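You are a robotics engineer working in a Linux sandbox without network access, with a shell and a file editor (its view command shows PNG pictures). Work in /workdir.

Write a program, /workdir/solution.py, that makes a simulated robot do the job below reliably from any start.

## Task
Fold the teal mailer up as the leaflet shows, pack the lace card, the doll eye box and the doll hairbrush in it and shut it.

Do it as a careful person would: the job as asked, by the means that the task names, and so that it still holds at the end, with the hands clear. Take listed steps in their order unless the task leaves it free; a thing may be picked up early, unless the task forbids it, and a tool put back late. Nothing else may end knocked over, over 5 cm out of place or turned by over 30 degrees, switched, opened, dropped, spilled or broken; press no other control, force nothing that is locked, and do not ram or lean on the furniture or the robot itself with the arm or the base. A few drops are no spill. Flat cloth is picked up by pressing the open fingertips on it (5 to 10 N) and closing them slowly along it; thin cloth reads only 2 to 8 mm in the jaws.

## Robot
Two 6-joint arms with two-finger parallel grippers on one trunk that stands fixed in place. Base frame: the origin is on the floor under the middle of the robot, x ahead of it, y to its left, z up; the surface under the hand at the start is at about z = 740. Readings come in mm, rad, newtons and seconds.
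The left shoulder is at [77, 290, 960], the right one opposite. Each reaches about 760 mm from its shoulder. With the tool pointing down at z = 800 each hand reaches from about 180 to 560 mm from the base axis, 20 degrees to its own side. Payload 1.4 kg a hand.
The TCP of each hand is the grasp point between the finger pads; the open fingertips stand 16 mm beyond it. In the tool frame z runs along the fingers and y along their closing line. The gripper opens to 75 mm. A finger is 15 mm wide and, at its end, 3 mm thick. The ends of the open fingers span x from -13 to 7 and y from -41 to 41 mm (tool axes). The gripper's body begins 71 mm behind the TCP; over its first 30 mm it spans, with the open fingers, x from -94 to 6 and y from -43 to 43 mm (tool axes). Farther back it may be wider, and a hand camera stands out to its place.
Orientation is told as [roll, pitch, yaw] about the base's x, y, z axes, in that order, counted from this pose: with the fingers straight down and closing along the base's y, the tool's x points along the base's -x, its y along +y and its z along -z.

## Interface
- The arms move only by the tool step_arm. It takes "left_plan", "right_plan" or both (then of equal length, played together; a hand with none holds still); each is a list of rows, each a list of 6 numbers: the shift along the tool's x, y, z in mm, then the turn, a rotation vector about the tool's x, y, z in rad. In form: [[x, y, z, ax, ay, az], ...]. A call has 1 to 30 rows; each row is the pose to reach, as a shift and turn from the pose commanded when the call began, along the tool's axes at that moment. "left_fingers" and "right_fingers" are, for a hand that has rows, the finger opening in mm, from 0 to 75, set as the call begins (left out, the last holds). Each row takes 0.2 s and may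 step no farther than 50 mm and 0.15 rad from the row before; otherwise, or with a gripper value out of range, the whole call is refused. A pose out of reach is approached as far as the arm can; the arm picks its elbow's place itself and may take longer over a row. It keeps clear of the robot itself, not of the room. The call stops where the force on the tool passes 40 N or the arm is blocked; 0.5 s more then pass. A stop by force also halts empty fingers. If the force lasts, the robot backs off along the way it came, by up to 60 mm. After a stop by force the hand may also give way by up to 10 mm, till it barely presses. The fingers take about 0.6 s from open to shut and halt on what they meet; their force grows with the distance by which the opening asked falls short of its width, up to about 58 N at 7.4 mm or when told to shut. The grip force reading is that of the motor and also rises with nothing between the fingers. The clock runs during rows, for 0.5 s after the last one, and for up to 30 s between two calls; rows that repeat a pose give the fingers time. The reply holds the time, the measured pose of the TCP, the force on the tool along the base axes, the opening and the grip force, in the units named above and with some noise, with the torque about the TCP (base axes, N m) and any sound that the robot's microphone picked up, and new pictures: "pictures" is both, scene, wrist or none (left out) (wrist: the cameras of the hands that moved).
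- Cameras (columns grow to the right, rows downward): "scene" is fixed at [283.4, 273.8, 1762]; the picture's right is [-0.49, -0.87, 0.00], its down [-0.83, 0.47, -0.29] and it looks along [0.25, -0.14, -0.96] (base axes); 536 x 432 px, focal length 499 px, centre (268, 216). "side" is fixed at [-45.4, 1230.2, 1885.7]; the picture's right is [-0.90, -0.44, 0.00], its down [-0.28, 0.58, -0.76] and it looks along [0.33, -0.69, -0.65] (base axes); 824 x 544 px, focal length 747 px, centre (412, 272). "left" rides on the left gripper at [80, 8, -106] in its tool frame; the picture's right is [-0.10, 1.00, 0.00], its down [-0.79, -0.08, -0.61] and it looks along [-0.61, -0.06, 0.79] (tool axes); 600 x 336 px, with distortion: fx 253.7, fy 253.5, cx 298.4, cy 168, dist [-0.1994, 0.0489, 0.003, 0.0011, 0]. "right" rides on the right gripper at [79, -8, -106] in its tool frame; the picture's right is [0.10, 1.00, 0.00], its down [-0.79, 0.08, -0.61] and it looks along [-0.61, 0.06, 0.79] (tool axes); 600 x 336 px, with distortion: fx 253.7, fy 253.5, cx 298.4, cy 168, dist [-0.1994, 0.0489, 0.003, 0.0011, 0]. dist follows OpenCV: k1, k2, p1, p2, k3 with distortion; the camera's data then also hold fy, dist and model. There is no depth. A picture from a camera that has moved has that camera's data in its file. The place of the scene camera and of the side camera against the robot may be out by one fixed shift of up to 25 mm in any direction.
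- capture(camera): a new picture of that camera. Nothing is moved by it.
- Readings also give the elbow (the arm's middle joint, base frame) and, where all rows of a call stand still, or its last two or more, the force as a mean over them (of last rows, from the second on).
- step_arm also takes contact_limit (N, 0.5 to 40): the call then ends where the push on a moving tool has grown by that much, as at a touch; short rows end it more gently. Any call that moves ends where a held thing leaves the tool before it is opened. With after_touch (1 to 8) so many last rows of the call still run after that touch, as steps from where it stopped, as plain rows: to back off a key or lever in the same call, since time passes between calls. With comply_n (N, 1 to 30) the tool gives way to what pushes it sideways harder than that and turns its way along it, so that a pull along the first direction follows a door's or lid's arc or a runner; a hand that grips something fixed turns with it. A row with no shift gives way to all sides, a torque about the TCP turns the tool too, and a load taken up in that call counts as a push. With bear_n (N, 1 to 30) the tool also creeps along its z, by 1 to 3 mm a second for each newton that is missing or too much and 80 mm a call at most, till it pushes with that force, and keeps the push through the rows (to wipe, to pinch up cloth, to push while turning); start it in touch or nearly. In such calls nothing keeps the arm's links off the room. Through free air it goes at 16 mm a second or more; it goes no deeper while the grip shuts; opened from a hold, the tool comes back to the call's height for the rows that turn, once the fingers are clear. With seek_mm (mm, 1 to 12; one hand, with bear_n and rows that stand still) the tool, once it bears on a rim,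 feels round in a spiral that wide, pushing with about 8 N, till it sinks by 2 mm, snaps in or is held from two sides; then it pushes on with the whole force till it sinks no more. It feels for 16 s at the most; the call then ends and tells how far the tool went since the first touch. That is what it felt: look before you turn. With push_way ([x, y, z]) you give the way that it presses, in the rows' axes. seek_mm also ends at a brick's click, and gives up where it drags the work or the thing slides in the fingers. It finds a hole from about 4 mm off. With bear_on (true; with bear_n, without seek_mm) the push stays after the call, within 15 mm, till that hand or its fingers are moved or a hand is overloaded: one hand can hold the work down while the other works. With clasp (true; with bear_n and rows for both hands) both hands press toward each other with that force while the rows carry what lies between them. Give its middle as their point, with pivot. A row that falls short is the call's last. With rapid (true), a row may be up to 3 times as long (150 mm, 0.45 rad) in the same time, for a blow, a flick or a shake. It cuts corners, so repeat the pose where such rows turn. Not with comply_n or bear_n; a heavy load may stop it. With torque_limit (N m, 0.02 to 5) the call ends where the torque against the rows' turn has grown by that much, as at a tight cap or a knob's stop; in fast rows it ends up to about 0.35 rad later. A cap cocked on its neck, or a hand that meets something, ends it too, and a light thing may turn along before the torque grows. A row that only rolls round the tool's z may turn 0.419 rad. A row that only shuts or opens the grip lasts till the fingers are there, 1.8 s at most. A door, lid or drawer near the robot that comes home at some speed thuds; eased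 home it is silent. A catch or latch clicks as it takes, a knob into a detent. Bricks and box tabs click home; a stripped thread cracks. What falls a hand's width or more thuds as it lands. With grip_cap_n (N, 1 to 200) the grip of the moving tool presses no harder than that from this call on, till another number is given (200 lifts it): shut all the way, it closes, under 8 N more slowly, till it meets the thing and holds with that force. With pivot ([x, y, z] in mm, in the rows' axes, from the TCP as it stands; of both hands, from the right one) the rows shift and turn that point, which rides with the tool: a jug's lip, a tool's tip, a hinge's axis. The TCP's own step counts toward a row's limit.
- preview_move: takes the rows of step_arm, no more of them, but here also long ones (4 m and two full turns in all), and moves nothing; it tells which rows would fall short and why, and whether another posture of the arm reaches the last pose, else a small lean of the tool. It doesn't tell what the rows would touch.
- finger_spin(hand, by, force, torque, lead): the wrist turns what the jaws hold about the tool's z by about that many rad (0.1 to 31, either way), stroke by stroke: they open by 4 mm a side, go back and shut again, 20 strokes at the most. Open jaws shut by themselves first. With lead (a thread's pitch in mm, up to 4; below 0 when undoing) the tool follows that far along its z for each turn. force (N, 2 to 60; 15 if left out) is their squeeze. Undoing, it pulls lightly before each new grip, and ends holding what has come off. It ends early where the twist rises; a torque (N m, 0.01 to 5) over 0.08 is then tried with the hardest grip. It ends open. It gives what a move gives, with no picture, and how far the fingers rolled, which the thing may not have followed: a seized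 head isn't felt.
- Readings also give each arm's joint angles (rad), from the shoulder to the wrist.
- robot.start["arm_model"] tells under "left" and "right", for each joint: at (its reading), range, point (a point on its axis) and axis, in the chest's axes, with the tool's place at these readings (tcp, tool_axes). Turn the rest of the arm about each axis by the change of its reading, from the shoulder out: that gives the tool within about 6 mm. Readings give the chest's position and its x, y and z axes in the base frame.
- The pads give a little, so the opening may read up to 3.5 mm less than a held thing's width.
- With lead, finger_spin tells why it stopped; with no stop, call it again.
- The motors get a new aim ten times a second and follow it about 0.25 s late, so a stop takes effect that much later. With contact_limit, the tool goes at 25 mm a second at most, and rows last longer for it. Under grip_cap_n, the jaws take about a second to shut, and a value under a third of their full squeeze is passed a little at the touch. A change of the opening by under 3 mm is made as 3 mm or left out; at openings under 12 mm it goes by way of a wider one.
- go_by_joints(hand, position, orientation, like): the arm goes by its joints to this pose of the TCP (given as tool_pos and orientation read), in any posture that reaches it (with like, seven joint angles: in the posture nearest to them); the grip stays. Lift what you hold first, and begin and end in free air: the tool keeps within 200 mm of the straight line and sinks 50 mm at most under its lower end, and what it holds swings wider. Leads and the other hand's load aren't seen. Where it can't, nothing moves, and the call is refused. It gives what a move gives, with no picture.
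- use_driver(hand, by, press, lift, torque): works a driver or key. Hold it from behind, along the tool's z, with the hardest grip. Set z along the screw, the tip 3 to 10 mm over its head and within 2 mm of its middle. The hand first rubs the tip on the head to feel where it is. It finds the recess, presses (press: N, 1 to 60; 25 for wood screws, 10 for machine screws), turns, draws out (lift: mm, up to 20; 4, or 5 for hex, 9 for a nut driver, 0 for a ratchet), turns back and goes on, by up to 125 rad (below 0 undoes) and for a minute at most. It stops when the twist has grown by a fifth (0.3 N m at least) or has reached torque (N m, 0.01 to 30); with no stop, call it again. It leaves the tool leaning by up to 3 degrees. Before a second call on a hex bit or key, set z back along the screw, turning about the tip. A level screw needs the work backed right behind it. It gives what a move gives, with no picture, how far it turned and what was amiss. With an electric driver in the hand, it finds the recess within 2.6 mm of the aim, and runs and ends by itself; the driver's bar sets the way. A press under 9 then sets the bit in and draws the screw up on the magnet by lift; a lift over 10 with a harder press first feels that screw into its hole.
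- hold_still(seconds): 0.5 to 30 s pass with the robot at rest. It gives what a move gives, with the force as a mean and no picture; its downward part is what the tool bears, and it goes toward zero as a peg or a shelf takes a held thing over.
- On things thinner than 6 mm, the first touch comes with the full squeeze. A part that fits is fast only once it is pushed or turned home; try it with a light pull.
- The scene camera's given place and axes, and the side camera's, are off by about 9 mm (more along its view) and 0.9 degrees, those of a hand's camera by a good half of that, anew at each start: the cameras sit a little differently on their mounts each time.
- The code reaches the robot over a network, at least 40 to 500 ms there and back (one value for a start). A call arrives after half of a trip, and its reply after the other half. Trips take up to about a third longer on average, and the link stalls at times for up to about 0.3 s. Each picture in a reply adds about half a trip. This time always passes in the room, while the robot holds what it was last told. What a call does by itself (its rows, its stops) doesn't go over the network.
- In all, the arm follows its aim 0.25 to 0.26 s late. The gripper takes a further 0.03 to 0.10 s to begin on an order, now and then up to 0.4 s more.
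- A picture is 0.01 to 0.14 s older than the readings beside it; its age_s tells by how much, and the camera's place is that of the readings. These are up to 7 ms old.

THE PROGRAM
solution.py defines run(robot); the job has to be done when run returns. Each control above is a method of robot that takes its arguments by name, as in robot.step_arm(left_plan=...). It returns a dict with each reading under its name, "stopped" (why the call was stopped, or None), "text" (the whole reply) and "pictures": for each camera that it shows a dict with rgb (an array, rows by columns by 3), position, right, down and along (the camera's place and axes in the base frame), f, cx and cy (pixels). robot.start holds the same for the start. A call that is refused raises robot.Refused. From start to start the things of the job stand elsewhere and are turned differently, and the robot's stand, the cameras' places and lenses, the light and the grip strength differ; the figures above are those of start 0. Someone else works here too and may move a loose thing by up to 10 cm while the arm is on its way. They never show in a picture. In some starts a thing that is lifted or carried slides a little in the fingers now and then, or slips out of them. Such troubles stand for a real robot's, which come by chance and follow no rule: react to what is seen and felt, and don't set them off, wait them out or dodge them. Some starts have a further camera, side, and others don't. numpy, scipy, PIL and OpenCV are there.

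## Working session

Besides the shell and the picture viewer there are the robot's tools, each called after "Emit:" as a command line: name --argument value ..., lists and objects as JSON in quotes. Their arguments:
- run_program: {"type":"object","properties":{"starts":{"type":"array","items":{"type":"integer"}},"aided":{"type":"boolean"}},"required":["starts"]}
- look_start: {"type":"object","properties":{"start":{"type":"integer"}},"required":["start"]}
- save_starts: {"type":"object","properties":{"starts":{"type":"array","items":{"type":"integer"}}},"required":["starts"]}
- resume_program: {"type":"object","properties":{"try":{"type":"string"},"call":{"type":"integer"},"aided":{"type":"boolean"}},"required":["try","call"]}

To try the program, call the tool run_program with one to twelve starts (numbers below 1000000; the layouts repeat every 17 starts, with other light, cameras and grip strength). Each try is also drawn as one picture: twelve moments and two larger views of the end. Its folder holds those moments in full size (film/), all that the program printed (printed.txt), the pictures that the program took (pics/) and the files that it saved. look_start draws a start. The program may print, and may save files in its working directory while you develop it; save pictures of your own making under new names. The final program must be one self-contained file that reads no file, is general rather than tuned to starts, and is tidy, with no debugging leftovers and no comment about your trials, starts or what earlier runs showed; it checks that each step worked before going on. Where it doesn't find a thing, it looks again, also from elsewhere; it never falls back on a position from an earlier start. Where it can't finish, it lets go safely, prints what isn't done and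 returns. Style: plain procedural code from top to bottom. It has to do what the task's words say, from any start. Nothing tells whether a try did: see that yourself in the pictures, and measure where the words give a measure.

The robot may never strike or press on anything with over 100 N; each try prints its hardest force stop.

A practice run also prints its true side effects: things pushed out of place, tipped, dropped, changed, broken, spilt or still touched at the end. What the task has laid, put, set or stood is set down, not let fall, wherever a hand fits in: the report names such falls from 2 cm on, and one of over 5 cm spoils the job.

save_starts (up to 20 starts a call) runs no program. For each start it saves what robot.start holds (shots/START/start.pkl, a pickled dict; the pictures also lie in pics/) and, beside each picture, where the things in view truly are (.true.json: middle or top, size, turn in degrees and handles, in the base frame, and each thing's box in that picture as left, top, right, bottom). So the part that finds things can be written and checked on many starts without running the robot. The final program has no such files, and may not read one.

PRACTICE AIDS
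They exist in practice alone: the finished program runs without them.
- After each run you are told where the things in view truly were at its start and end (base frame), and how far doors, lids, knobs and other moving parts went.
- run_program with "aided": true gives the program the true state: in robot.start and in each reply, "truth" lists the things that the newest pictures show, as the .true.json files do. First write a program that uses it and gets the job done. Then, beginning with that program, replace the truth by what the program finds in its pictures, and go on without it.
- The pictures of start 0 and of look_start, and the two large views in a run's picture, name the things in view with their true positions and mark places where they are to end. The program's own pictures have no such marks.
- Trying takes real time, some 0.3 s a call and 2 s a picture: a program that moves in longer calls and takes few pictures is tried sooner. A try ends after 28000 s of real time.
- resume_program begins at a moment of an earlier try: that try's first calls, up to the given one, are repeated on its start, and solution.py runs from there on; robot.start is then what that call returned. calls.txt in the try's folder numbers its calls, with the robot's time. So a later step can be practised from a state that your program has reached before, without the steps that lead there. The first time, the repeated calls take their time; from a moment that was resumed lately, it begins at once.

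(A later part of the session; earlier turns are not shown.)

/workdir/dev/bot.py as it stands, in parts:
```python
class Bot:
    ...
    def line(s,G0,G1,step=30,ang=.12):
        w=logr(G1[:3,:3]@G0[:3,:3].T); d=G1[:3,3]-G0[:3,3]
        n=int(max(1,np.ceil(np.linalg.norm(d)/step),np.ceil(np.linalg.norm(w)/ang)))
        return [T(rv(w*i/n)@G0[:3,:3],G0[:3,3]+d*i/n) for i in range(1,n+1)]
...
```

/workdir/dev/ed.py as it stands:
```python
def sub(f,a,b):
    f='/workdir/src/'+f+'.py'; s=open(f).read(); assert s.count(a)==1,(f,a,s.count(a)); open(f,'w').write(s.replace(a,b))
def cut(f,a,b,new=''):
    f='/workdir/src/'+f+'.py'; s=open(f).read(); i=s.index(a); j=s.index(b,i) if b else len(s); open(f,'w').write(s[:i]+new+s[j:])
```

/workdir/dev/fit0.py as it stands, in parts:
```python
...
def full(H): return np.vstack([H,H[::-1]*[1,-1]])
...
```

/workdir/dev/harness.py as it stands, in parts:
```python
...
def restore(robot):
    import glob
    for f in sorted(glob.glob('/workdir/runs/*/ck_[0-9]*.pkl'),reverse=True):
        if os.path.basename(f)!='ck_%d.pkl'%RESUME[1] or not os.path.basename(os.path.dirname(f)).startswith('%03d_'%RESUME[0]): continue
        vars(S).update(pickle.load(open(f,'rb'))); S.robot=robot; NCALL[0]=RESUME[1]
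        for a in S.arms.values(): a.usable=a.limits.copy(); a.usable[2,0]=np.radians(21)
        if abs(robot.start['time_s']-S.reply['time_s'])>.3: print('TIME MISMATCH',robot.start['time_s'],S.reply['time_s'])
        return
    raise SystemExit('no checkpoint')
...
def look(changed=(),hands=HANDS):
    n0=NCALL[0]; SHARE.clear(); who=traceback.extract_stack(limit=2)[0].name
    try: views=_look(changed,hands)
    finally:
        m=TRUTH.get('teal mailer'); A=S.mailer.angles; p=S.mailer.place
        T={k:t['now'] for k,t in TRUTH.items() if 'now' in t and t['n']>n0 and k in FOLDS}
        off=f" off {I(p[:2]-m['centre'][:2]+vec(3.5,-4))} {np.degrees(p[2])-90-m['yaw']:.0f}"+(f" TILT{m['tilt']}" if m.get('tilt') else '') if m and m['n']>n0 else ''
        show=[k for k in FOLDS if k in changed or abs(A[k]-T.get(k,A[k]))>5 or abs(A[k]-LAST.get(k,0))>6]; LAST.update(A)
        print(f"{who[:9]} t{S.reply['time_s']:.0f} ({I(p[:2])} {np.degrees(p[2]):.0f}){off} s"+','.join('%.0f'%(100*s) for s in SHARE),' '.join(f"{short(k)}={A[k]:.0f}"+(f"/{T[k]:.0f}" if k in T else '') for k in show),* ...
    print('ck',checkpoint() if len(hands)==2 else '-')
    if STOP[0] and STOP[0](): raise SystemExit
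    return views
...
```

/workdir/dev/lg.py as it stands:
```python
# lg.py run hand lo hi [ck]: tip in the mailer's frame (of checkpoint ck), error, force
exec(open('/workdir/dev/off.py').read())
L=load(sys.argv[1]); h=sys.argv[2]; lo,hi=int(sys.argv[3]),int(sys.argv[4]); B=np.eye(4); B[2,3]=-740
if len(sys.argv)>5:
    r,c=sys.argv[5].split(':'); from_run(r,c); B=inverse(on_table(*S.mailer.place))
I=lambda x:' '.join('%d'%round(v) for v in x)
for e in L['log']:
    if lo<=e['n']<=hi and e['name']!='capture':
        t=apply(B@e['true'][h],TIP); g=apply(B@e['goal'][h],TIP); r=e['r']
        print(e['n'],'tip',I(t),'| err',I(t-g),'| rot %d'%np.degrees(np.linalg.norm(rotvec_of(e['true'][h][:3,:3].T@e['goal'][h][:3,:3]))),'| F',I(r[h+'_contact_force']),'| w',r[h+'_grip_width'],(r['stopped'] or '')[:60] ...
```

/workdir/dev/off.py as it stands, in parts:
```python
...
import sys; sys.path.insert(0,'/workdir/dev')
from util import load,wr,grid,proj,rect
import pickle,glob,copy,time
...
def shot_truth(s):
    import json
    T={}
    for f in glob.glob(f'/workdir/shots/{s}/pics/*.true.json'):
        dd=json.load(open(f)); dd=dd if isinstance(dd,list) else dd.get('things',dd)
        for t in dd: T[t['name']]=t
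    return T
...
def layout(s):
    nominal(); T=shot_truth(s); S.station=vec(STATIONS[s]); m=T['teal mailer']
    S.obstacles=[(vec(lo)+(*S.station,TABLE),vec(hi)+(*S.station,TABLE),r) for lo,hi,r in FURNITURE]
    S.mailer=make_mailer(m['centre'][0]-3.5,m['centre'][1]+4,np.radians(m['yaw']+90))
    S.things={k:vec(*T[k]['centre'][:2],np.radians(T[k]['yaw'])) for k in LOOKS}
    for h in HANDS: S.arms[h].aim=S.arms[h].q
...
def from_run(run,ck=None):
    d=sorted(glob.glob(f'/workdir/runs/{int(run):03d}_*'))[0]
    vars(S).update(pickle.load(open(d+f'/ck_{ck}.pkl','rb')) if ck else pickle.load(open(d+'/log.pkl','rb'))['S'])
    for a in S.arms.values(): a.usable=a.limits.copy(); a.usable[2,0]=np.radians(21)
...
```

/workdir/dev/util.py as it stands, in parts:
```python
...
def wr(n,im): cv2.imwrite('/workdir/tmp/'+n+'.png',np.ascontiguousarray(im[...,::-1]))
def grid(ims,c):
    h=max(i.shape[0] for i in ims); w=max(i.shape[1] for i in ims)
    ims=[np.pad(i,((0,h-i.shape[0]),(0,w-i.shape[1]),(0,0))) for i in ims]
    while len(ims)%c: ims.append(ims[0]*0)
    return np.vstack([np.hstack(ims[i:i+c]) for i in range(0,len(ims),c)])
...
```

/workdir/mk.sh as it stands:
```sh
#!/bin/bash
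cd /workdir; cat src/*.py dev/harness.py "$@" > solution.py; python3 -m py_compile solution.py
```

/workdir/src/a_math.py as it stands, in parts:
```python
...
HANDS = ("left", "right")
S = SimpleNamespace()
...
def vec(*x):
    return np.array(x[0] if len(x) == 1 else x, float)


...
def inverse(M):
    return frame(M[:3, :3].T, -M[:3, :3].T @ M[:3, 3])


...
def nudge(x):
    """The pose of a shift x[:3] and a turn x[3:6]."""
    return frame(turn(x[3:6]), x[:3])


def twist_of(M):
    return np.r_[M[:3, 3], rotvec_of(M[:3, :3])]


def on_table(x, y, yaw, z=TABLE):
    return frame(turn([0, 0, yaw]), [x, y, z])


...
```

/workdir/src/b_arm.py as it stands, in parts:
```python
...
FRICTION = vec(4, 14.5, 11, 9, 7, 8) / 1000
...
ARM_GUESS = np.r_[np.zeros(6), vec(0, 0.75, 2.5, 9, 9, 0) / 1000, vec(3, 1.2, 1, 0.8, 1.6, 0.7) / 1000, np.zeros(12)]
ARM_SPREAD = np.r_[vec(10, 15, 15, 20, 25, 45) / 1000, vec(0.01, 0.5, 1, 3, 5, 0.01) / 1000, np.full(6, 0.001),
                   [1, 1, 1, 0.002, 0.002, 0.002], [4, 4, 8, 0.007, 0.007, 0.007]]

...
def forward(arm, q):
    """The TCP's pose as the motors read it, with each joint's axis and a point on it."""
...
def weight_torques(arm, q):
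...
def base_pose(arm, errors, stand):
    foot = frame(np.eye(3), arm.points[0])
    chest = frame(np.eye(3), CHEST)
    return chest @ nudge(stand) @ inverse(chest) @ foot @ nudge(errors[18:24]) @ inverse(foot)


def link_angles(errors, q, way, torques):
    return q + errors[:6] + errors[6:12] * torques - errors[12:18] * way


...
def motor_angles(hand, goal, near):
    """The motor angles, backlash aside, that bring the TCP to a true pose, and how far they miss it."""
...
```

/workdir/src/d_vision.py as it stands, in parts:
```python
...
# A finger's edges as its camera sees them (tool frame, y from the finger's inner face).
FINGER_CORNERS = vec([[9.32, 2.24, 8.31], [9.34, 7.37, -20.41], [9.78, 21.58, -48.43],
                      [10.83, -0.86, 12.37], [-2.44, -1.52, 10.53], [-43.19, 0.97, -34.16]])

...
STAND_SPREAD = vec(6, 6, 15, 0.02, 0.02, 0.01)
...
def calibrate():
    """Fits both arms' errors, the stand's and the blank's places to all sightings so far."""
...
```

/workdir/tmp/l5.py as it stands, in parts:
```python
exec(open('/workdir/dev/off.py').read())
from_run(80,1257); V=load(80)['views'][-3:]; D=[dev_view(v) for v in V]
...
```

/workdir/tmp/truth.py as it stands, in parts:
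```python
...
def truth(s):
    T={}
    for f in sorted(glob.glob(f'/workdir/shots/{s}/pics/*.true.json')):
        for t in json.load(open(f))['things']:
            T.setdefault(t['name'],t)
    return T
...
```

```bash
cd /workdir && cat dev/util.py; python3 - <<'E'
import re
s=open('dev/util.py').read()
print(len(s))
E
head -c 2500 runs/082_start0/printed.txt; head -c 1200 runs/082_start2/printed.txt
```

```text
import sys; sys.path.insert(0,'/workdir/dev')
from kin import *
import glob
def load(n,start=None):
    d=sorted(glob.glob(f'/workdir/runs/{int(n):03d}_*'))[0]
    return pickle.load(open(d+'/log.pkl','rb'))
def proj(p,C,X):
    Y=(np.asarray(X,float)-C[:3,3])@C[:3,:3]; z=np.maximum(Y[...,2],1e-3); x=Y[...,0]/z; y=Y[...,1]/z
    if 'dist' in p:
        k1,k2,p1,p2,k3=p['dist']; r=x*x+y*y; f=1+r*(k1+r*(k2+r*k3))
        x,y=x*f+2*p1*x*y+p2*(r+2*x*x),y*f+p1*(r+2*y*y)+2*p2*x*y
    return np.stack([p['f']*x+p['cx'],p.get('fy',p['f'])*y+p['cy']],-1)
def rect(p,C,B,ur=(-160,350),vr=(-270,270),s=2,z=0):
    u,v=np.meshgrid(np.arange(ur[1],ur[0],-1/s),np.arange(vr[1],vr[0],-1/s),indexing='ij')
    X=np.stack([u,v,u*0+z],-1)@B[:3,:3].T+B[:3,3]
    m=proj(p,C,X).astype(np.float32)
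    return cv2.remap(p['rgb'],m[...,0],m[...,1],cv2.INTER_CUBIC)
def wr(n,im): cv2.imwrite('/workdir/tmp/'+n+'.png',np.ascontiguousarray(im[...,::-1]))
def grid(ims,c):
    h=max(i.shape[0] for i in ims); w=max(i.shape[1] for i in ims)
    ims=[np.pad(i,((0,h-i.shape[0]),(0,w-i.shape[1]),(0,0))) for i in ims]
    while len(ims)%c: ims.append(ims[0]*0)
    return np.vstack([np.hstack(ims[i:i+c]) for i in range(0,len(ims),c)])
def crops(run,ns,cols=2,side=(280,200,560,400),scene=(220,100,500,300),size=(560,400),g=.7):
    ims=[]
    for v in load(run)['views']:
        if v.n in ns:
            im=v.picture['rgb']
            if v.name in('left','right'): im=im[::-1,::-1][:,65:535]
            else: x0,y0,x1,y1=side if v.name=='side' else scene; im=im[y0:y1,x0:x1]
            im=cv2.resize(im,size,interpolation=cv2.INTER_CUBIC); im=(255*(im/255)**g).astype(np.uint8); cv2.putText(im,f'{v.n} {v.name}',(3,14),0,.5,(255,255,0),1); ims.append(im)
    wr('a',grid(ims,cols))
1763
  find card:s75(8 9 0) card:r75(8 9 2) card:r70(8 10 2)  box:s72(9 6 2)  box:r86(8 7 0)  box:r54(160 70 23) rush:s89(9 10 1) rush:r94(9 12 1) rush:r92(9 13 1)
ready 24 station 538 -247 ck 97
  pick[106] c0.0 p29 t0 w40  box:r72(9 5 0)
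clear_way t223 (428 170 13) off 8 2 1 s98  ck 124
  find card:l64(7 6 2) card:r14(21 171 -48) card:s74(8 9 0)  box:l88(7 6 -2)  box:r17(126 258 -47)  box:s44(112 42 -86) rush:l90(7 6 -2) rush:r5(-25 168 -15) rush:s89(9 10 1)
slide_bla t270 (385 115 3) off 8 1 1 s91  ck 142
slide_bla t301 (380 113 0) off 8 1 1 s92  ck 160
fold t338 (380 113 0) off 9 1 1 s91 Rinner=16/16 ck 181
fold t371 (380 112 0) off 8 1 1 s91 front=18/17 ck 202
fold t408 (380 111 0) off 9 1 1 s91 Linner=23/23 ck 223
fold t446 (380 111 1) off 9 1 1 s91 Lwing=28/27 ck 244
fold t553 (362 107 5) off 9 1 1 s83 back=82/82 LBear=0/-8 RBear=-0/-8 lift_b~7 bend_b~9 ck 307
slide_bla t602 (393 118 2) off 8 2 1 s88 LBear=0/-8 RBear=-0/-8 ck 327
fold t666 (395 119 1) off 9 2 1 s90 front=81/80 LBear=-0/-8 RFear=0/-7 RBear=-1/-8 rub_up~11 fold_f~7 ck 364
fold t729 (396 119 1) off 9 2 1 s94 LBear=-0/-7 RFear=86/88 RBear=-1/-7 fold_e~8 ck 393
fold t787 (396 118 1) off 8 1 1 s95 back=68/69 LBear=-0/-7 RBear=83/84 fold_e~6 ck 421
fold t846 (396 119 1) off 8 2 1 s96 LFear=86/88 LBear=-1/-7 fold_e~7 ck 448
fold t904 (395 118 1) off 8 1 1 s97 LBear=86/87 fold_e~6 ck 476
  SOUND 536 heard: click, click
fold t1040 (395 120 1) off 9 2 1 s94 front=91/90 back=87/88 Louter=91/90 Ltop=90/89 Linner=90/90 raise_~6 pull_w~1 latch_~7 releas~13 ck 556
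STOPPED 598 stopped in row 2 (right hand): the force on the tool passed its limit at 40 N (the readings are from after the stop); the commanded pose is now the measured one
  at 598 ['fold_side', 'latch_side', 'press', 'follow', 'send'] Backing off: stopped in row 2 (right hand): the force on the tool passed its limit at 40 N (the readings are from after the stop); the commanded pose is now the measured one
fold t1138 (394 119 -1) off 8 0 1 s90 RFear=87/99 Router=9/12 Rtop=34/12 Rinner=73/92 raise_~15 latch_~47 ck 610
STOPPED 630 stopped in row 4 (right hand): the force on the tool passed its limit at 40 N (the readings are from after the stop); the commanded pose is now the measured one
  at 630 ['fold_side', 'latch_side', 'guide', 'guide', 'follow', 'send'] Backing off: stopped in row 4 (right hand): the force on the tool passed its limit at 40 N (the readings are from after the stop); the commanded pose is now the measured one
fold t1205 (3  find card:s76(-16 -8 -2) card:r71(-15 -10 -2) card:r47(39 83 49)  box:s59(-13 -5 -2)  box:r36(98 -82 -51)  box:r29(262 -188 13) rush:s86(-12 -9 -2) rush:r41(-112 -179 178) rush:r49(31 10 71)
ready 24 station 457 -217 ck 97
  pick[105] c0.0 p22 t180 w40  box:r75(-13 -7 -4)
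clear_way t234 (391 247 -20) off -0 -13 -2 s97  ck 122
  find card:l44(64 -51 83) card:r32(-199 64 56) card:s36(-201 208 62)  box:l82(-10 -17 85)  box:r1(-284 4 58)  box:s64(-17 -12 -3) rush:l58(133 -266 -173) rush:r68(-15 -4 2) rush:s86(-13 -10 0) card:r71(-14 -11 -2)
  pick[132] c0.0 p29 t0 w44 card:r66(-15 -7 -2)
clear_way t311 (391 247 -20) off -1 -13 -2 s97  ck 148
  find card:l54(6 10 57) card:r31(-312 312 36) card:s73(-22 -10 1)  box:l85(-14 -10 -3)  box:r1(-283 4 58)  box:s64(-17 -12 -3) rush:l57(73 -170 -36) rush:r71(-15 -5 2) rush:s86(-13 -10 0)
  pick[154] c0.0 p29 t180 w14 rush:r86(-10 -9 -2)
clear_way t366 (390 247 -20) off -1 -13 -2 s97  ck 170
  find card:l44(-48 198 57) card:r35(-315 271 31) card:s73(-23 -11 1)  box:l85(-12 -13 -3)  box:r2(-278 59 72)  box:s65(-17 -12 -3) rush:l59(318 -152 114) rush:r43(-32 183 -173) rush:s44(199 -45 -118)
slide_bla t416 (376 122 -3) off -4 -12 -2 s92  ck 189
sli
```

```bash
cd /workdir && python3 - <<'E'
s=open('dev/util.py').read()
s=s.replace('''def load(n,start=None):
    d=sorted(glob.glob(f'/workdir/runs/{int(n):03d}_*'))[0]
    return''','''def rundir(n):
    a=str(n).split('.')
    return sorted(glob.glob(f'/workdir/runs/{int(a[0]):03d}_start'+(a[1] if len(a)>1 else '*')))[0]
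def load(n):
    d=rundir(n)
    return''')
open('dev/util.py','w').write(s)
s=open('dev/off.py').read()
s=s.replace("from util import load,","from util import rundir,load,").replace("d=sorted(glob.glob(f'/workdir/runs/{int(run):03d}_*'))[0]","d=rundir(run)")
open('dev/off.py','w').write(s)
s=open('dev/harness.py').read()
s=s.replace("""not os.path.basename(os.path.dirname(f)).startswith('%03d_'%RESUME[0])""","""os.path.basename(os.path.dirname(f))!=RESUME[0]""").replace("+vec(3.5,-4))",")")
open('dev/harness.py','w').write(s)
E
cat > tmp/c1.py <<'E'
exec(open('/workdir/dev/off.py').read())
np.set_printoptions(precision=1)
for r in ('82.0','82.2','82.5','81'):
    L=load(r); e=L['log'][5]['r']; St=L['S']
    print(r,e['chest position'],e['chest axes'][0],e['chest axes'][2],'stand',St['stand'][:3],np.degrees(St['stand'][3:]).round(2))
    for h in HANDS:
        x=St['arms'][h].errors; print('  ',h,'off',np.degrees(x[:6]),'flex',x[6:12]*1e3,'lash',x[12:18]*1e3,'base',x[18:21],np.degrees(x[21:24]),'cam',x[24:27],np.degrees(x[27:]))
    vars(S).update(St); sz=calibrate(); print('  sizes',sz.mean(0),sz.max(0))
E
python3 tmp/c1.py
```

```text
82.0 [-0.2, 0.1, 960.0] [1.0, 0.0, 0.0] [0.0, 0.0, 1.0] stand [ 0.  -0.  -1.1] [ 0.1 -0.7  0. ]
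   left off [-1.   0.3  0.  -1.  -0.   1.7] flex [0.  0.6 1.6 8.2 9.6 0. ] lash [3.1 1.1 0.5 0.6 0.6 0.6] base [ 0.7  0.4 -0.2] [-0.  -0.1  0. ] cam [7.1 2.6 3.7] [ 0.2 -0.1 -0.2]
   right off [ 1.3 -0.4 -0.5 -3.4  1.1  2.2] flex [ 0.   0.8  2.5  7.   8.6 -0. ] lash [ 2.9  0.4  0.7  0.6  1.5 -0.2] base [-0.7 -0.4  0.2] [0.1 0.1 0.1] cam [-2.3  4.1 14. ] [0.  0.4 0.2]
  sizes [1.6 0.8] [2.6 1.6]
82.2 [0.2, 0.0, 959.8] [1.0, 0.0, 0.0] [0.0, 0.0, 1.0] stand [ 0.  -0.  -3.2] [ 0.1 -1.1  0. ]
   left off [ 1.7  0.1  0.5 -0.7 -0.  -2.2] flex [ 0.   0.7  1.5 10.  14.3  0. ] lash [2.8 0.8 1.  0.9 1.  0.4] base [-0.9 -0.3  0.5] [-0.   0.1 -0.1] cam [ 0.8 -0.1 -5.4] [-0.4 -0.1 -0. ]
   right off [-1.6  0.6 -0.2  4.5 -0.2 -1.8] flex [0.  0.6 2.6 5.  6.  0. ] lash [2.9 1.3 1.  0.9 0.6 0.4] base [ 0.9  0.3 -0.5] [-0.  -0.1 -0.1] cam [-4.7  1.9  8.5] [ 0.  -0.1 -0.2]
  sizes [1.9 0.8] [3.5 1.6]
82.5 [-0.1, -0.1, 960.0] [1.0, 0.0, 0.0] [0.0, 0.0, 1.0] stand [-0. -0. -3.] [-0.1 -1.   0. ]
   left off [ 0.1  0.4 -0.3  0.7  0.8 -2. ] flex [0.  0.8 1.7 9.6 9.2 0. ] lash [ 3.1  1.1  0.3 -0.1  1.3  1. ] base [-0.   0.2  0.8] [-0.  0. -0.] cam [-1.9  3.4  4.3] [-0.2 -0.1  0. ]
   right off [-0.1  0.2 -0.6  0.4 -1.1  3. ] flex [ 0.   1.   2.4  6.5 10.3 -0. ] lash [2.8 1.1 0.5 1.  0.9 0.5] base [ 0.  -0.2 -0.8] [-0.1 -0.  -0. ] cam [-6.2 -0.7 10.3] [0.1 0.  0.1]
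  sizes [1.8 0.7] [4.  1.5]
81 [-0.3, -0.2, 960.0] [1.0, 0.0, 0.0002] [-0.0002, -0.0001, 1.0] stand [ 0.   0.  -1.4] [ 0.1 -0.9  0. ]
   left off [-0.   0.4  0.4 -0.8 -2.2  0.2] flex [ 0.   0.5  1.2  7.6 12.7  0. ] lash [3.1 0.5 0.2 1.3 0.8 0.4] base [0.1 0.3 0. ] [-0.1 -0.1  0. ] cam [ 0.6  1.5 -2.1] [-0.6  0.2  0. ]
   right off [0.3 0.2 0.  0.7 2.6 1.7] flex [0.  0.5 1.8 7.3 6.4 0. ] lash [3.2 1.1 1.1 1.  0.7 0.6] base [-0.1 -0.3 -0. ] [0.1 0.1 0. ] cam [-4.1 -2.3 -1.3] [-0.6 -0.1  0.3]
  sizes [1.3 0.6] [2.7 1.3]
```

```bash
cd /workdir && cat > tmp/c2.py <<'E'
exec(open('/workdir/dev/off.py').read())
from scipy.optimize import least_squares
def fit(base,tool,label,truth=None,wide=1):
    n=36
    def pose(x,s):
        e=x[n*HANDS.index(s.hand):][:n]; arm=S.arms[s.hand]
        return base_pose(arm,e,x[2*n:2*n+6])@forward(arm,link_angles(e,s.q,s.way,s.torques))[0]@nudge(e[30:36]), arm.mount@nudge(e[24:30])
    sp=np.r_[ARM_SPREAD,[tool[0]]*3,[tool[1]]*3]; sp[18:21]=base; sp[:6]*=wide; g=np.r_[ARM_GUESS,np.zeros(6)]
    guess=np.r_[g,g,np.zeros(6),S.stays[-1] if truth is None else truth]; spread=np.r_[sp,sp,STAND_SPREAD,[40,40,.2] if truth is None else [.5,.5,.004]]
    if truth is not None: spread[[2*n,2*n+1,2*n+5]]=.01,.01,1e-5
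    def res(z):
        x=guess+z*spread; r=[]
        for s in S.sightings:
            T,m=pose(x,s); r+=[s.white@twist_of(inverse(on_table(*x[-3:])@s.camera)@T@m), s.mount_white@twist_of(inverse(s.mount)@m)]
        return np.r_[np.concatenate(r),z]
    o=least_squares(res,np.zeros(len(guess)),method='lm'); x=guess+o.x*spread
    ld=np.linalg.slogdet(o.jac.T@o.jac)[1]
    print(f"  {label}: data {2*o.cost-o.x@o.x:.0f} prior {o.x@o.x:.0f} evid {2*o.cost+ld:.0f} place",x[-3:-1],'%.1f'%np.degrees(x[-1]))
    for i,h in enumerate(HANDS): e=x[n*i:][:n]; print('      ',h[0],np.degrees(e[:6]),'base',e[18:21],'tool',e[30:33],np.degrees(e[33:36]))
for r in sys.argv[1:]:
    L=load(r); vars(S).update(L['S']); m=[v.truth['teal mailer'] for v in L['views'] if 'teal mailer' in v.truth][0]; print(r,m['centre'],m['yaw']+90)
    fit(1,(.01,1e-5),'as is'); fit(12,(.01,1e-5),'base',wide=1.5); fit(1,(12,1e-5),'tool',wide=1.5)
E
python3 tmp/c2.py 82.0 82.2
```

```text
82.0 [423.0, 164.0, 741.0] 12.0
  as is: data 96 prior 40 evid 375 place [427.7 170.1] 13.4
       l [-1.   0.3  0.  -1.  -0.   1.7] base [ 0.7  0.4 -0.3] tool [-0.  0. -0.] [ 0.  0. -0.]
       r [ 1.3 -0.4 -0.5 -3.4  1.1  2.2] base [-0.7 -0.4  0.3] tool [-0. -0. -0.] [-0.  0.  0.]
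  base: data 94 prior 25 evid 379 place [430.4 164.3] 12.4
       l [ 0.   0.2  0.1 -1.  -0.   1.7] base [ 6.   0.8 -1.2] tool [-0.  0. -0.] [ 0.  0. -0.]
       r [ 0.4 -0.2 -0.6 -3.5  1.1  2.2] base [-6.2 -0.3  0.9] tool [-0. -0.  0.] [-0.  0.  0.]
  tool: data 70 prior 27 evid 380 place [427.4 170.7] 13.5
       l [-1.1  0.3  0.1 -1.1 -0.   1.8] base [ 0.3  0.5 -0.3] tool [-2.3  0.7 -0. ] [ 0.  0. -0.]
       r [ 1.4 -0.4 -0.5 -3.4  1.1  2.2] base [-0.3 -0.5  0.3] tool [-2.3 -0.2  0.2] [-0. -0.  0.]
82.2 [395.0, 256.0, 741.0] -18.0
  as is: data 126 prior 51 evid 415 place [390.6 246.6] -19.7
       l [ 1.7  0.1  0.5 -0.7 -0.  -2.2] base [-1.  -0.4  0.6] tool [-0.  0. -0.] [ 0. -0. -0.]
       r [-1.6  0.6 -0.2  4.5 -0.2 -1.8] base [ 1.   0.4 -0.6] tool [-0. -0.  0.] [0. 0. 0.]
  base: data 122 prior 23 evid 404 place [384.8 254. ] -18.3
       l [ 0.3  0.3  0.4 -0.8 -0.  -2.2] base [-8.6 -1.   1.4] tool [-0.  0. -0.] [ 0. -0. -0.]
       r [-0.2  0.2 -0.2  4.8 -0.3 -1.8] base [ 9.1  0.4 -3.3] tool [-0. -0.  0.] [0. 0. 0.]
  tool: data 99 prior 30 evid 410 place [390.8 246.1] -19.8
       l [ 1.9 -0.   0.6 -0.7 -0.  -2.2] base [-0.5 -0.3  0.5] tool [-1.8  0.6 -0.8] [ 0. -0.  0.]
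       r [-1.7  0.4 -0.2  4.6 -0.3 -1.7] base [ 0.5  0.3 -0.5] tool [-2.5 -0.8  1. ] [ 0.  0. -0.]
```

```bash
cd /workdir && python3 - <<'E'
s=open('tmp/c2.py').read()
s=s.replace("    fit(1,(.01,1e-5),'as is'); fit(12,(.01,1e-5),'base',wide=1.5); fit(1,(12,1e-5),'tool',wide=1.5)",
"    fit(12,(.01,1e-5),'base',wide=1.5) if 0 else 0; fit(12,(4,1e-5),'both+truth',vec(*m['centre'][:2],np.radians(m['yaw']+90)),wide=1.5)")
s=s.replace("m=[v.truth['teal mailer'] for v in L['views'] if 'teal mailer' in v.truth][0]","m=shot_truth(int(rundir(r).split('start')[1])%17)['teal mailer']")
open('tmp/c2.py','w').write(s)
E
python3 tmp/c2.py 82.0 82.2 82.5 81 55; ls runs | tr '\n' ' ' | cut -c1-1500 | sed 's/_start/:/g'
```

```text
82.0 [423.0, 164.0, 741.0] 12.0
  both+truth: data 69 prior 25 evid 362 place [423. 164.] 12.1
       l [ 0.4  0.2  0.1 -1.1 -0.   1.8] base [-0.5  2.9 -1.2] tool [-2.3  0.7 -0.1] [ 0.  0. -0.]
       r [ 0.  -0.2 -0.6 -3.5  1.1  2.2] base [-16.5   1.8   1.1] tool [-2.3 -0.2  0.5] [-0. -0.  0.]
82.2 [395.0, 256.0, 741.0] -18.0
  both+truth: data 97 prior 24 evid 388 place [395. 256.] -18.1
       l [ 0.1  0.2  0.5 -0.7 -0.  -2.2] base [ 1.8 -0.5  0.8] tool [-1.7  0.6 -0.4] [ 0. -0.  0.]
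       r [ 0.   0.2 -0.1  4.7 -0.3 -1.7] base [21.6  0.8 -3.3] tool [-2.5 -0.8  0.7] [ 0.  0. -0.]
82.5 [386.0, 19.0, 741.0] -2.0
  both+truth: data 84 prior 14 evid 369 place [386.  19.] -2.0
       l [ 0.2  0.6 -0.4  0.5  0.8 -2. ] base [ 3.9 -2.7  2.2] tool [-2.2  0.1  1.2] [-0. -0.  0.]
       r [-0.2 -0.1 -0.7  0.6 -1.1  3. ] base [ 3.6 -3.6 -3.6] tool [-2.1 -0.1  0.5] [-0. -0.  0.]
81 [334.0, 241.0, 741.0] 26.0
  both+truth: data 52 prior 22 evid 341 place [334. 241.] 25.9
       l [-0.4  0.4  0.4 -0.8 -2.2  0.3] base [ 0.7  3.3 -0.3] tool [-1.5  0.6 -0.6] [-0. -0. -0.]
       r [0.7 0.2 0.  0.7 2.6 1.7] base [ 4.1  2.6 -0.6] tool [-1.6 -0.6 -0.3] [-0. -0.  0.]
55 [386.0, 19.0, 741.0] -2.0
  both+truth: data 78 prior 16 evid 360 place [386.  19.] -2.0
       l [ 0.1  0.3 -0.2  0.4  0.8 -2. ] base [ 4.1 -3.1  1.5] tool [-2.1  0.1  0.8] [ 0. -0.  0.]
       r [-0.1  0.5 -0.3  0.6 -1.2  3. ] base [ 3.9 -3.5 -2.7] tool [-2.  -0.3  0.1] [-0.  0.  0.]
002:5 003:5 004:5 005:5 006:5 007:5 008:5 009:5 010:5 011:5 012:5 013:5 014:5 015:5 016:5 017:5 018:5 019:5 020:5 021:5 022:5 023:5 024:5 025:5 026:5 027:5 028:5 029:5 030:5 031:5 032:5 033:5 034:5 035:5 036:5 037:5 038:5 039:5 040:5 041:5 042:5 043:5 044:5 045:5 046:5 047:5 048:5 049:5 050:5 051:5 052:5 053:5 054:5 055:5 056:5 058:14 059:14 060:14 061:14 062:14 063:14 064:14 065:14 066:14 067:14 068:14 069:14 070:14 071:14 072:14 073:14 074:14 075:14 076:14 077:14 078:14 079:14 080:14 081:14 082:0 082:2 082:5 
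```

```bash
cd /workdir && python3 - <<'E'
import sys; sys.path.insert(0,'dev')
from ed import *
sub('d_vision','''[[9.32, 2.24, 8.31], [9.34, 7.37, -20.41], [9.78, 21.58, -48.43],
                      [10.83, -0.86, 12.37], [-2.44, -1.52, 10.53], [-43.19, 0.97, -34.16]]''','''[[7.22, 2.24, 8.31], [7.24, 7.37, -20.41], [7.68, 21.58, -48.43],
                      [8.73, -0.86, 12.37], [-4.54, -1.52, 10.53], [-45.29, 0.97, -34.16]]''')
sub('b_arm','vec(10, 15, 15, 20, 25, 45) / 1000','vec(8, 12, 12, 40, 30, 45) / 1000')
sub('b_arm','[1, 1, 1, 0.002, 0.002, 0.002]','[12, 4, 2.5, 0.002, 0.002, 0.002]')
E
python3 dev/lg.py 82.2 left 398 420 82.2:392 | cut -c1-90; echo;  python3 dev/lg.py 82.0 left 334 348 82.0:327 | cut -c1-90; ls runs/082_start2/film
```

```text
398 tip -154 63 12 | err -10 3 3 | rot 2 | F -1 -1 3 | w 0.0  
399 tip -137 62 5 | err -2 2 3 | rot 1 | F -5 1 0 | w 0.0  
400 tip -132 63 16 | err 0 3 6 | rot 1 | F -5 0 -1 | w 0.0  
401 tip -130 61 22 | err -1 1 5 | rot 0 | F -4 0 -3 | w 0.0  
402 tip -130 61 28 | err -5 1 4 | rot 1 | F -3 -1 -2 | w 0.0  
403 tip -129 62 33 | err -9 2 2 | rot 2 | F -3 -1 -3 | w 0.0  
404 tip -113 62 41 | err 1 2 4 | rot 0 | F 1 -1 -2 | w 0.0  
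405 tip -114 63 45 | err -6 3 2 | rot 1 | F 3 -1 -2 | w 0.0  
406 tip -114 63 45 | err -14 3 -2 | rot 3 | F 1 0 0 | w 0.0  
407 tip -103 62 52 | err -11 2 0 | rot 2 | F 1 -1 -1 | w 0.0  
408 tip -92 61 55 | err -7 1 0 | rot 1 | F 1 -1 2 | w 0.0  
409 tip -82 61 58 | err -5 1 1 | rot 1 | F -2 0 2 | w 0.0  
410 tip -72 61 61 | err -3 1 2 | rot 1 | F -1 -1 2 | w 0.0  
411 tip -57 63 64 | err 5 3 5 | rot 1 | F 0 1 1 | w 0.0  
412 tip -50 64 58 | err 2 4 0 | rot 1 | F -2 0 2 | w 0.0  
413 tip -43 63 54 | err -1 3 -2 | rot 1 | F -2 -2 1 | w 0.0  
414 tip -36 64 48 | err -3 4 -4 | rot 2 | F -1 0 2 | w 0.0  
415 tip -29 65 44 | err -2 5 -4 | rot 2 | F 0 0 2 | w 0.0  
416 tip -25 66 36 | err -3 6 -8 | rot 3 | F -1 -1 3 | w 0.0  
417 tip -20 72 29 | err -1 12 -12 | rot 5 | F -1 -1 3 | w 0.0  
418 tip -9 75 23 | err 7 15 -14 | rot 6 | F -3 0 3 | w 0.0  
419 tip -12 77 15 | err 3 17 -20 | rot 8 | F 2 1 3 | w 0.0  
420 tip -97 60 54 | err -6 0 3 | rot 1 | F -4 0 1 | w 0.0  

334 tip -137 62 0 | err -3 2 -3 | rot 0 | F -8 -1 1 | w 0.0  
335 tip -132 62 11 | err 1 2 1 | rot 0 | F -4 1 -4 | w 0.0  
336 tip -128 62 18 | err 0 2 0 | rot 0 | F -4 0 -4 | w 0.0  
337 tip -126 61 23 | err -1 1 -1 | rot 0 | F -5 -2 -5 | w 0.0  
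338 tip -123 61 29 | err -3 1 -2 | rot 0 | F -3 -1 -4 | w 0.0  
339 tip -118 61 35 | err -4 1 -2 | rot 1 | F -2 -1 -2 | w 0.0  
340 tip -115 61 40 | err -7 1 -3 | rot 1 | F -1 0 -1 | w 0.0  
341 tip -110 60 45 | err -9 0 -3 | rot 1 | F 0 -1 -2 | w 0.0  
342 tip -101 60 52 | err -8 0 0 | rot 1 | F -3 1 4 | w 0.0  
343 tip -96 59 55 | err -11 -1 0 | rot 2 | F -8 3 10 | w 0.0  
344 tip -75 57 61 | err 2 -3 4 | rot 1 | F -6 0 4 | w 0.0  
345 tip -64 57 63 | err 5 -3 4 | rot 1 | F -2 -1 4 | w 0.0  
346 tip -63 57 60 | err -1 -3 1 | rot 0 | F -2 -2 4 | w 0.0  
347 tip -58 58 57 | err -7 -2 -1 | rot 1 | F -3 0 3 | w 0.0  
348 tip -45 58 54 | err -3 -2 -2 | rot 0 | F -4 -1 4 | w 0.0  
00_0s.png
01_44s.png
02_103s.png
03_161s.png
04_264s.png
05_389s.png
06_531s.png
07_607s.png
08_725s.png
09_826s.png
10_1021s.png
11_1117s.png
```

```bash
cd /workdir && cat > tmp/f1.py <<'E'
exec(open('/workdir/dev/off.py').read())
for r in sys.argv[1:]:
    L=load(r); log=L['log']; vars(S).update(L['S'])
    for h in HANDS:
        rows=[]
        for a,b,c in zip(log,log[1:],log[2:]):
            if b['name']=='step_arm' and c['name']=='hold_still' and np.abs(b['aim'][h]-a['aim'][h]).max()>.05:
                d=(c['aim'][h]-c['q'][h]); s=np.sign(c['aim'][h]-motor_angles(h,c['goal'][h],c['q'][h])[0]); rows.append(np.r_[d*1e3,s,weight_torques(S.arms[h],c['q'][h])])
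        R=vec(rows); out=[]
        for j in range(6):
            A=np.c_[R[:,6+j],np.ones(len(R))]; x=np.linalg.lstsq(A,R[:,j],rcond=None)[0]; out.append('%.1f%+.1f(%.1f)'%(*x,np.std(R[:,j]-A@x)))
        print(r,h[0],len(R),' '.join(out))
print(FRICTION*1e3)
E
python3 tmp/f1.py 82.0 82.2 82.5 61
```

```text
82.0 l 12 0.6-0.6(5.7) 13.4-1.0(3.0) 12.3+1.6(5.0) 10.5-2.6(4.0) 8.6-1.4(2.8) 4.0+4.0(4.4)
82.0 r 28 3.0-0.2(3.3) 12.0-0.2(5.8) 11.2-4.3(9.7) 9.5+1.4(7.0) 7.3-0.8(4.7) 4.5-0.9(3.2)
82.2 l 12 -0.1-0.1(3.9) 11.6-1.4(3.1) 0.1+0.1(8.9) 5.8+0.2(3.6) 9.2+0.1(2.0) 3.3+1.8(3.2)
82.2 r 26 3.3+0.2(2.5) 13.9-0.3(5.4) 6.3-0.7(10.5) 7.8-2.1(5.9) 6.2-0.8(2.8) 6.5-0.3(4.1)
82.5 l 12 4.1-0.2(0.9) 15.0-1.8(3.7) 10.5-0.9(7.3) 7.3+0.6(6.2) 7.0-0.2(1.6) 1.6+3.9(3.5)
82.5 r 16 3.9+0.8(1.2) 14.5-0.6(2.9) 10.3-1.4(3.5) 6.8-1.1(3.3) 7.4+1.6(2.2) 7.4-0.4(4.4)Traceback (most recent call last):
  File "/workdir/tmp/f1.py", line 8, in <module>
    d=(c['aim'][h]-c['q'][h]); s=np.sign(c['aim'][h]-motor_angles(h,c['goal'][h],c['q'][h])[0]); rows.append(np.r_[d*1e3,s,weight_torques(S.arms[h],c['q'][h])])
                                                     ~~~~~~~~~~~~^^^^^^^^^^^^^^^^^^^^^^^^^^
  File "/workdir/src/b_arm.py", line 96, in motor_angles
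    seed = np.clip(near, *arm.usable.T) + arm.errors[:6]
                          ^^^^^^^^^^
AttributeError: 'types.SimpleNamespace' object has no attribute 'usable'
```

```bash
cd /workdir && cat > tmp/f2.py <<'E'
exec(open('/workdir/dev/off.py').read())
import matplotlib; matplotlib.use('Agg'); import matplotlib.pyplot as plt
runs=sys.argv[1:]; fig,ax=plt.subplots(2*len(runs),6,figsize=(15,1.6*2*len(runs)))
for k,r in enumerate(runs):
    L=load(r); log=L['log']; vars(S).update(L['S'])
    for i,h in enumerate(HANDS):
        rows=[]
        for a,b in zip(log,log[1:]):
            if b['name']=='step_arm' and b['true'][h][2,3]>900 and np.abs(b['aim'][h]-a['aim'][h]).max()>.02 and np.abs(b['aim'][h]-b['q'][h]).max()<.05:
                rows.append(np.r_[(b['aim'][h]-b['q'][h])*1e3,weight_torques(S.arms[h],b['q'][h])])
        R=vec(rows)
        for j in range(6):
            A=ax[2*k+i,j]; A.plot(R[:,6+j],R[:,j],'.',ms=3); [A.axhline(s*FRICTION[j]*1e3,c='r',lw=.5) for s in (-1,1)]; A.set_ylim(-28,28); A.tick_params(labelsize=6)
        ax[2*k+i,0].set_ylabel(r+h[0])
plt.tight_layout(pad=.2); plt.savefig('tmp/a.png',dpi=90)
E
python3 tmp/f2.py 82.0 82.2 82.5 2>&1 | tail -3
```

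```text
    import matplotlib; matplotlib.use('Agg'); import matplotlib.pyplot as plt
    ^^^^^^^^^^^^^^^^^
ModuleNotFoundError: No module named 'matplotlib'
```

```bash
cd /workdir && cat > tmp/f2.py <<'E'
exec(open('/workdir/dev/off.py').read())
ims=[]
for k,r in enumerate(sys.argv[1:]):
    L=load(r); log=L['log']; vars(S).update(L['S'])
    for i,h in enumerate(HANDS):
        rows=[]
        for a,b in zip(log,log[1:]):
            if b['name']=='step_arm' and b['true'][h][2,3]>860 and np.abs(b['aim'][h]-a['aim'][h]).max()>.02 and np.abs(b['aim'][h]-b['q'][h]).max()<.05:
                rows.append(np.r_[(b['aim'][h]-b['q'][h])*1e3,weight_torques(S.arms[h],b['q'][h])])
        R=vec(rows)
        for j in range(6):
            im=np.full((150,220,3),255,np.uint8); t=R[:,6+j]; lo,hi=t.min()-.01,t.max()+.01
            for s in (-1,0,1): y=int(75-s*FRICTION[j]*2600); cv2.line(im,(0,y),(220,y),(255,0,0) if s else (200,200,200),1)
            for x,y in zip(t,R[:,j]): cv2.circle(im,(int(10+200*(x-lo)/(hi-lo)),int(75-2.6*y)),1,(0,0,0),-1)
            cv2.putText(im,f'{r}{h[0]} j{j} {lo:.1f}..{hi:.1f}',(2,10),0,.35,(0,0,255),1); im[:,-1]=0; im[-1]=0; ims.append(im)
wr('a',grid(ims,6))
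E
python3 tmp/f2.py 82.0 82.2 82.5 2>&1 | tail -3
```

```text
(no output)
```

View /workdir/tmp/a.png

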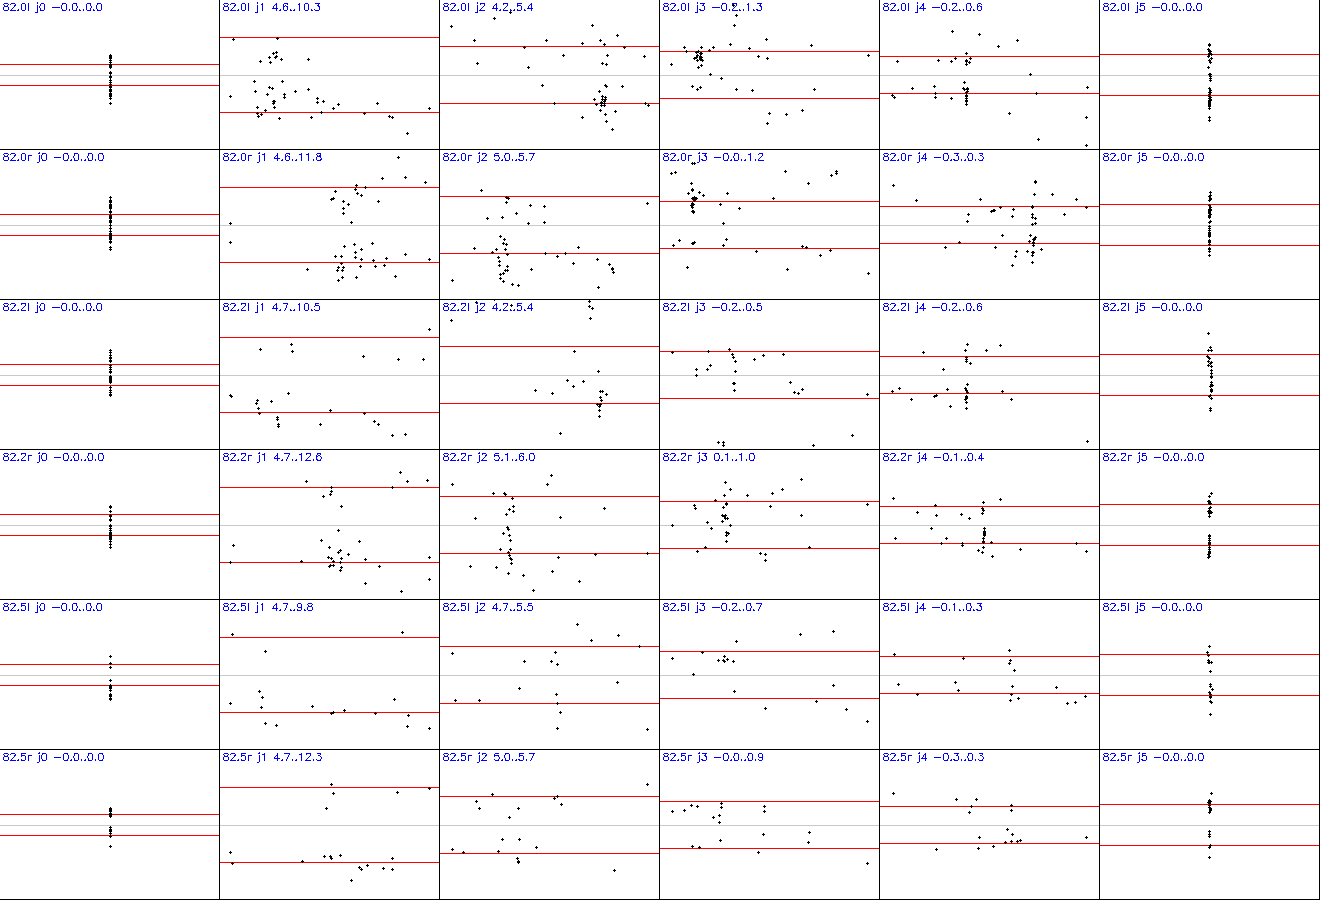

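```bash
cd /workdir && cat > tmp/f3.py <<'E'
exec(open('/workdir/dev/off.py').read())
r,h,lo,hi=sys.argv[1],sys.argv[2],int(sys.argv[3]),int(sys.argv[4])
L=load(r); vars(S).update(L['S']); np.set_printoptions(precision=0)
for e in L['log']:
    if lo<=e['n']<=hi and e['name']!='capture':
        print(e['n'],e['name'][:4],'q',np.degrees(e['q'][h]),'aim-q',(e['aim'][h]-e['q'][h])*1e3,'goal-q',(motor_angles(h,e['goal'][h],e['q'][h])[0]-e['q'][h])*1e3,'F',vec(e['r'][h+'_contact_force']),e['r'][h+'_torque'],'t',e['r']['time_s'])
E
python3 tmp/f3.py 82.2 left 392 403; python3 tmp/f3.py 82.2 left 430 437;  python3 tmp/f3.py 82.0 left 331 335
```

```text
392 hold q [   6.    5.   96.   83.   80. -101.] aim-q [  4. -38.  28. -31.  -8.  -0.] goal-q [ -3. -22.  40. -41.   0.   8.] F [ 0.  1. -2.] [0.03, -0.06, -0.01] t 827.9
393 step q [   6.    5.   96.   83.   80. -101.] aim-q [  4. -37.  28. -31.  -8.   2.] goal-q [ -3. -22.  40. -41.   0.  10.] F [ 0.  1. -0.] [0.05, -0.01, 0.04] t 831.5
395 step q [   6.    5.   96.   83.   80. -101.] aim-q [  4. -38.  29. -32.  -8.   2.] goal-q [ -3. -22.  41. -42.   0.  10.] F [ 0.  0. -1.] [0.04, -0.03, 0.05] t 834.0
396 step q [   6.    5.   96.   83.   80. -101.] aim-q [  4. -36.  28. -30.  -8.   1.] goal-q [ -3. -21.  41. -40.   0.   9.] F [ 0. -1. -2.] [0.02, -0.09, 0.02] t 836.9
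397 step q [  8.   7. 155.  17.  72. 103.] aim-q [  1.  26.  14. -66.  -8.   5.] goal-q [ -5.  11.   2. -57.   0.  -3.] F [-2.  1.  1.] [0.06, 0.06, 0.01] t 843.8
398 step q [  7.  13. 156.  10.  72. 102.] aim-q [ -0.  37.  10. -70.  -6.   1.] goal-q [  7.  22.  -2. -61.   2.   9.] F [-1. -1.  3.] [0.08, 0.03, 0.05] t 845.5
399 step q [  6.  18. 153.   8.  72. 102.] aim-q [  -7.   19.  -20. -147.   19.   16.] goal-q [  7.  13.  17. -53.  -4.   4.] F [-5.  1.  0.] [-0.05, -0.11, 0.08] t 848.7
400 step q [  6.  15. 152.  11.  72. 102.] aim-q [   2.   -1.  -22. -147.    3.   19.] goal-q [  9.  26.  15. -54.  -2.  -1.] F [-5.  0. -1.] [-0.05, -0.05, 0.12] t 850.1
401 step q [  6.  13. 152.  14.  72. 102.] aim-q [  -1.    5.  -17. -108.    4.    3.] goal-q [  3.  24.  10. -44.  -7.  -3.] F [-4. -0. -3.] [-0.04, -0.03, 0.02] t 851.4
402 step q [  6.  12. 150.  17.  72. 101.] aim-q [ -5.   6. -14. -87.   4.  10.] goal-q [  3.  20.   7. -48.  -5.   9.] F [-3. -1. -2.] [0.01, -0.02, 0.07] t 852.8
403 step q [  6.  12. 149.  20.  72. 101.] aim-q [ -1.  -5.  -7. -85.   6.  13.] goal-q [  6.   7.   9. -60.  -1.  12.] F [-3. -1. -3.] [0.0, 0.02, 0.03] t 854.1
430 step q [   5.    7.   94.   84.   80. -102.] aim-q [  4. -19.  31. -32.  12.   1.] goal-q [ -2. -34.  43. -42.   4.  10.] F [-3.  1. -2.] [-0.04, -0.04, 0.04] t 901.9
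432 step q [   5.    7.   94.   84.   80. -102.] aim-q [  4. -20.  32. -33.  12.   1.] goal-q [ -2. -35.  44. -43.   4.  10.] F [-2.  1. -1.] [-0.02, -0.05, 0.05] t 904.4
433 step q [   5.    7.   94.   84.   80. -102.] aim-q [  4. -19.  31. -32.  11.   0.] goal-q [ -3. -34.  43. -41.   3.   9.] F [-3. -1. -2.] [-0.05, -0.03, 0.04] t 907.3
434 step q [ -2. -11. 131.  59.  72.  93.] aim-q [  5. -12.  41. -51.  -8.  12.] goal-q [ 154.  334.  424. -775.   -8.  170.] F [3. 2. 2.] [0.01, 0.07, -0.05] t 914.5
435 step q [  7.   7. 155.  18.  72. 102.] aim-q [  3.  30.  22. -78.  -8.  15.] goal-q [ -4.  15.  10. -69.   0.   7.] F [-0.  1.  2.] [0.05, 0.02, -0.04] t 917.2
436 step q [  7.  14. 156.  10.  72. 103.] aim-q [ -1.  35.  13. -72.  -8.   8.] goal-q [  0.  21.   1. -63.   0.   3.] F [-0.  0.  1.] [0.04, 0.04, 0.01] t 919.0
437 step q [  6.  18. 153.   8.  72. 102.] aim-q [  -6.   18.  -26. -132.   14.   18.] goal-q [  8.  12.  10. -40.  -4.   7.] F [-4. -1. -1.] [-0.07, -0.11, 0.11] t 922.2
331 step q [   9.    3.   98.   81.   80. -104.] aim-q [ -2. -15.   0.   3.  -8. -12.] goal-q [-9.  0. 12. -7. -1. -3.] F [ 1.  0. -1.] [0.02, 0.0, 0.04] t 613.8
332 step q [ 10.   8. 156.  14.  72.  99.] aim-q [ 5.  4.  7. -8. -8. 13.] goal-q [ -2. -11.  -4.   2.  -0.   5.] F [0. 1. 2.] [0.05, -0.01, -0.06] t 620.5
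333 step q [ 10.  15. 157.   6.  72.  99.] aim-q [ -0.   8.   6. -13.  -8.   6.] goal-q [-5. -7. -6. -4. -0.  0.] F [-2.  1.  2.] [0.06, 0.08, 0.0] t 622.1
334 step q [  9.  19. 155.   5.  72.  99.] aim-q [ -10.   -5.  -32. -102.   18.   13.] goal-q [  5. -12.   4.  -9.  -5.   2.] F [-8. -1.  1.] [-0.03, -0.1, 0.09] t 625.1
335 step q [  9.  15. 154.   8.  72.  99.] aim-q [  -6.  -18.  -36. -100.    5.   12.] goal-q [ 8.  9.  0. -8. -4. -7.] F [-4.  1. -4.] [0.0, -0.15, 0.2] t 626.3
```

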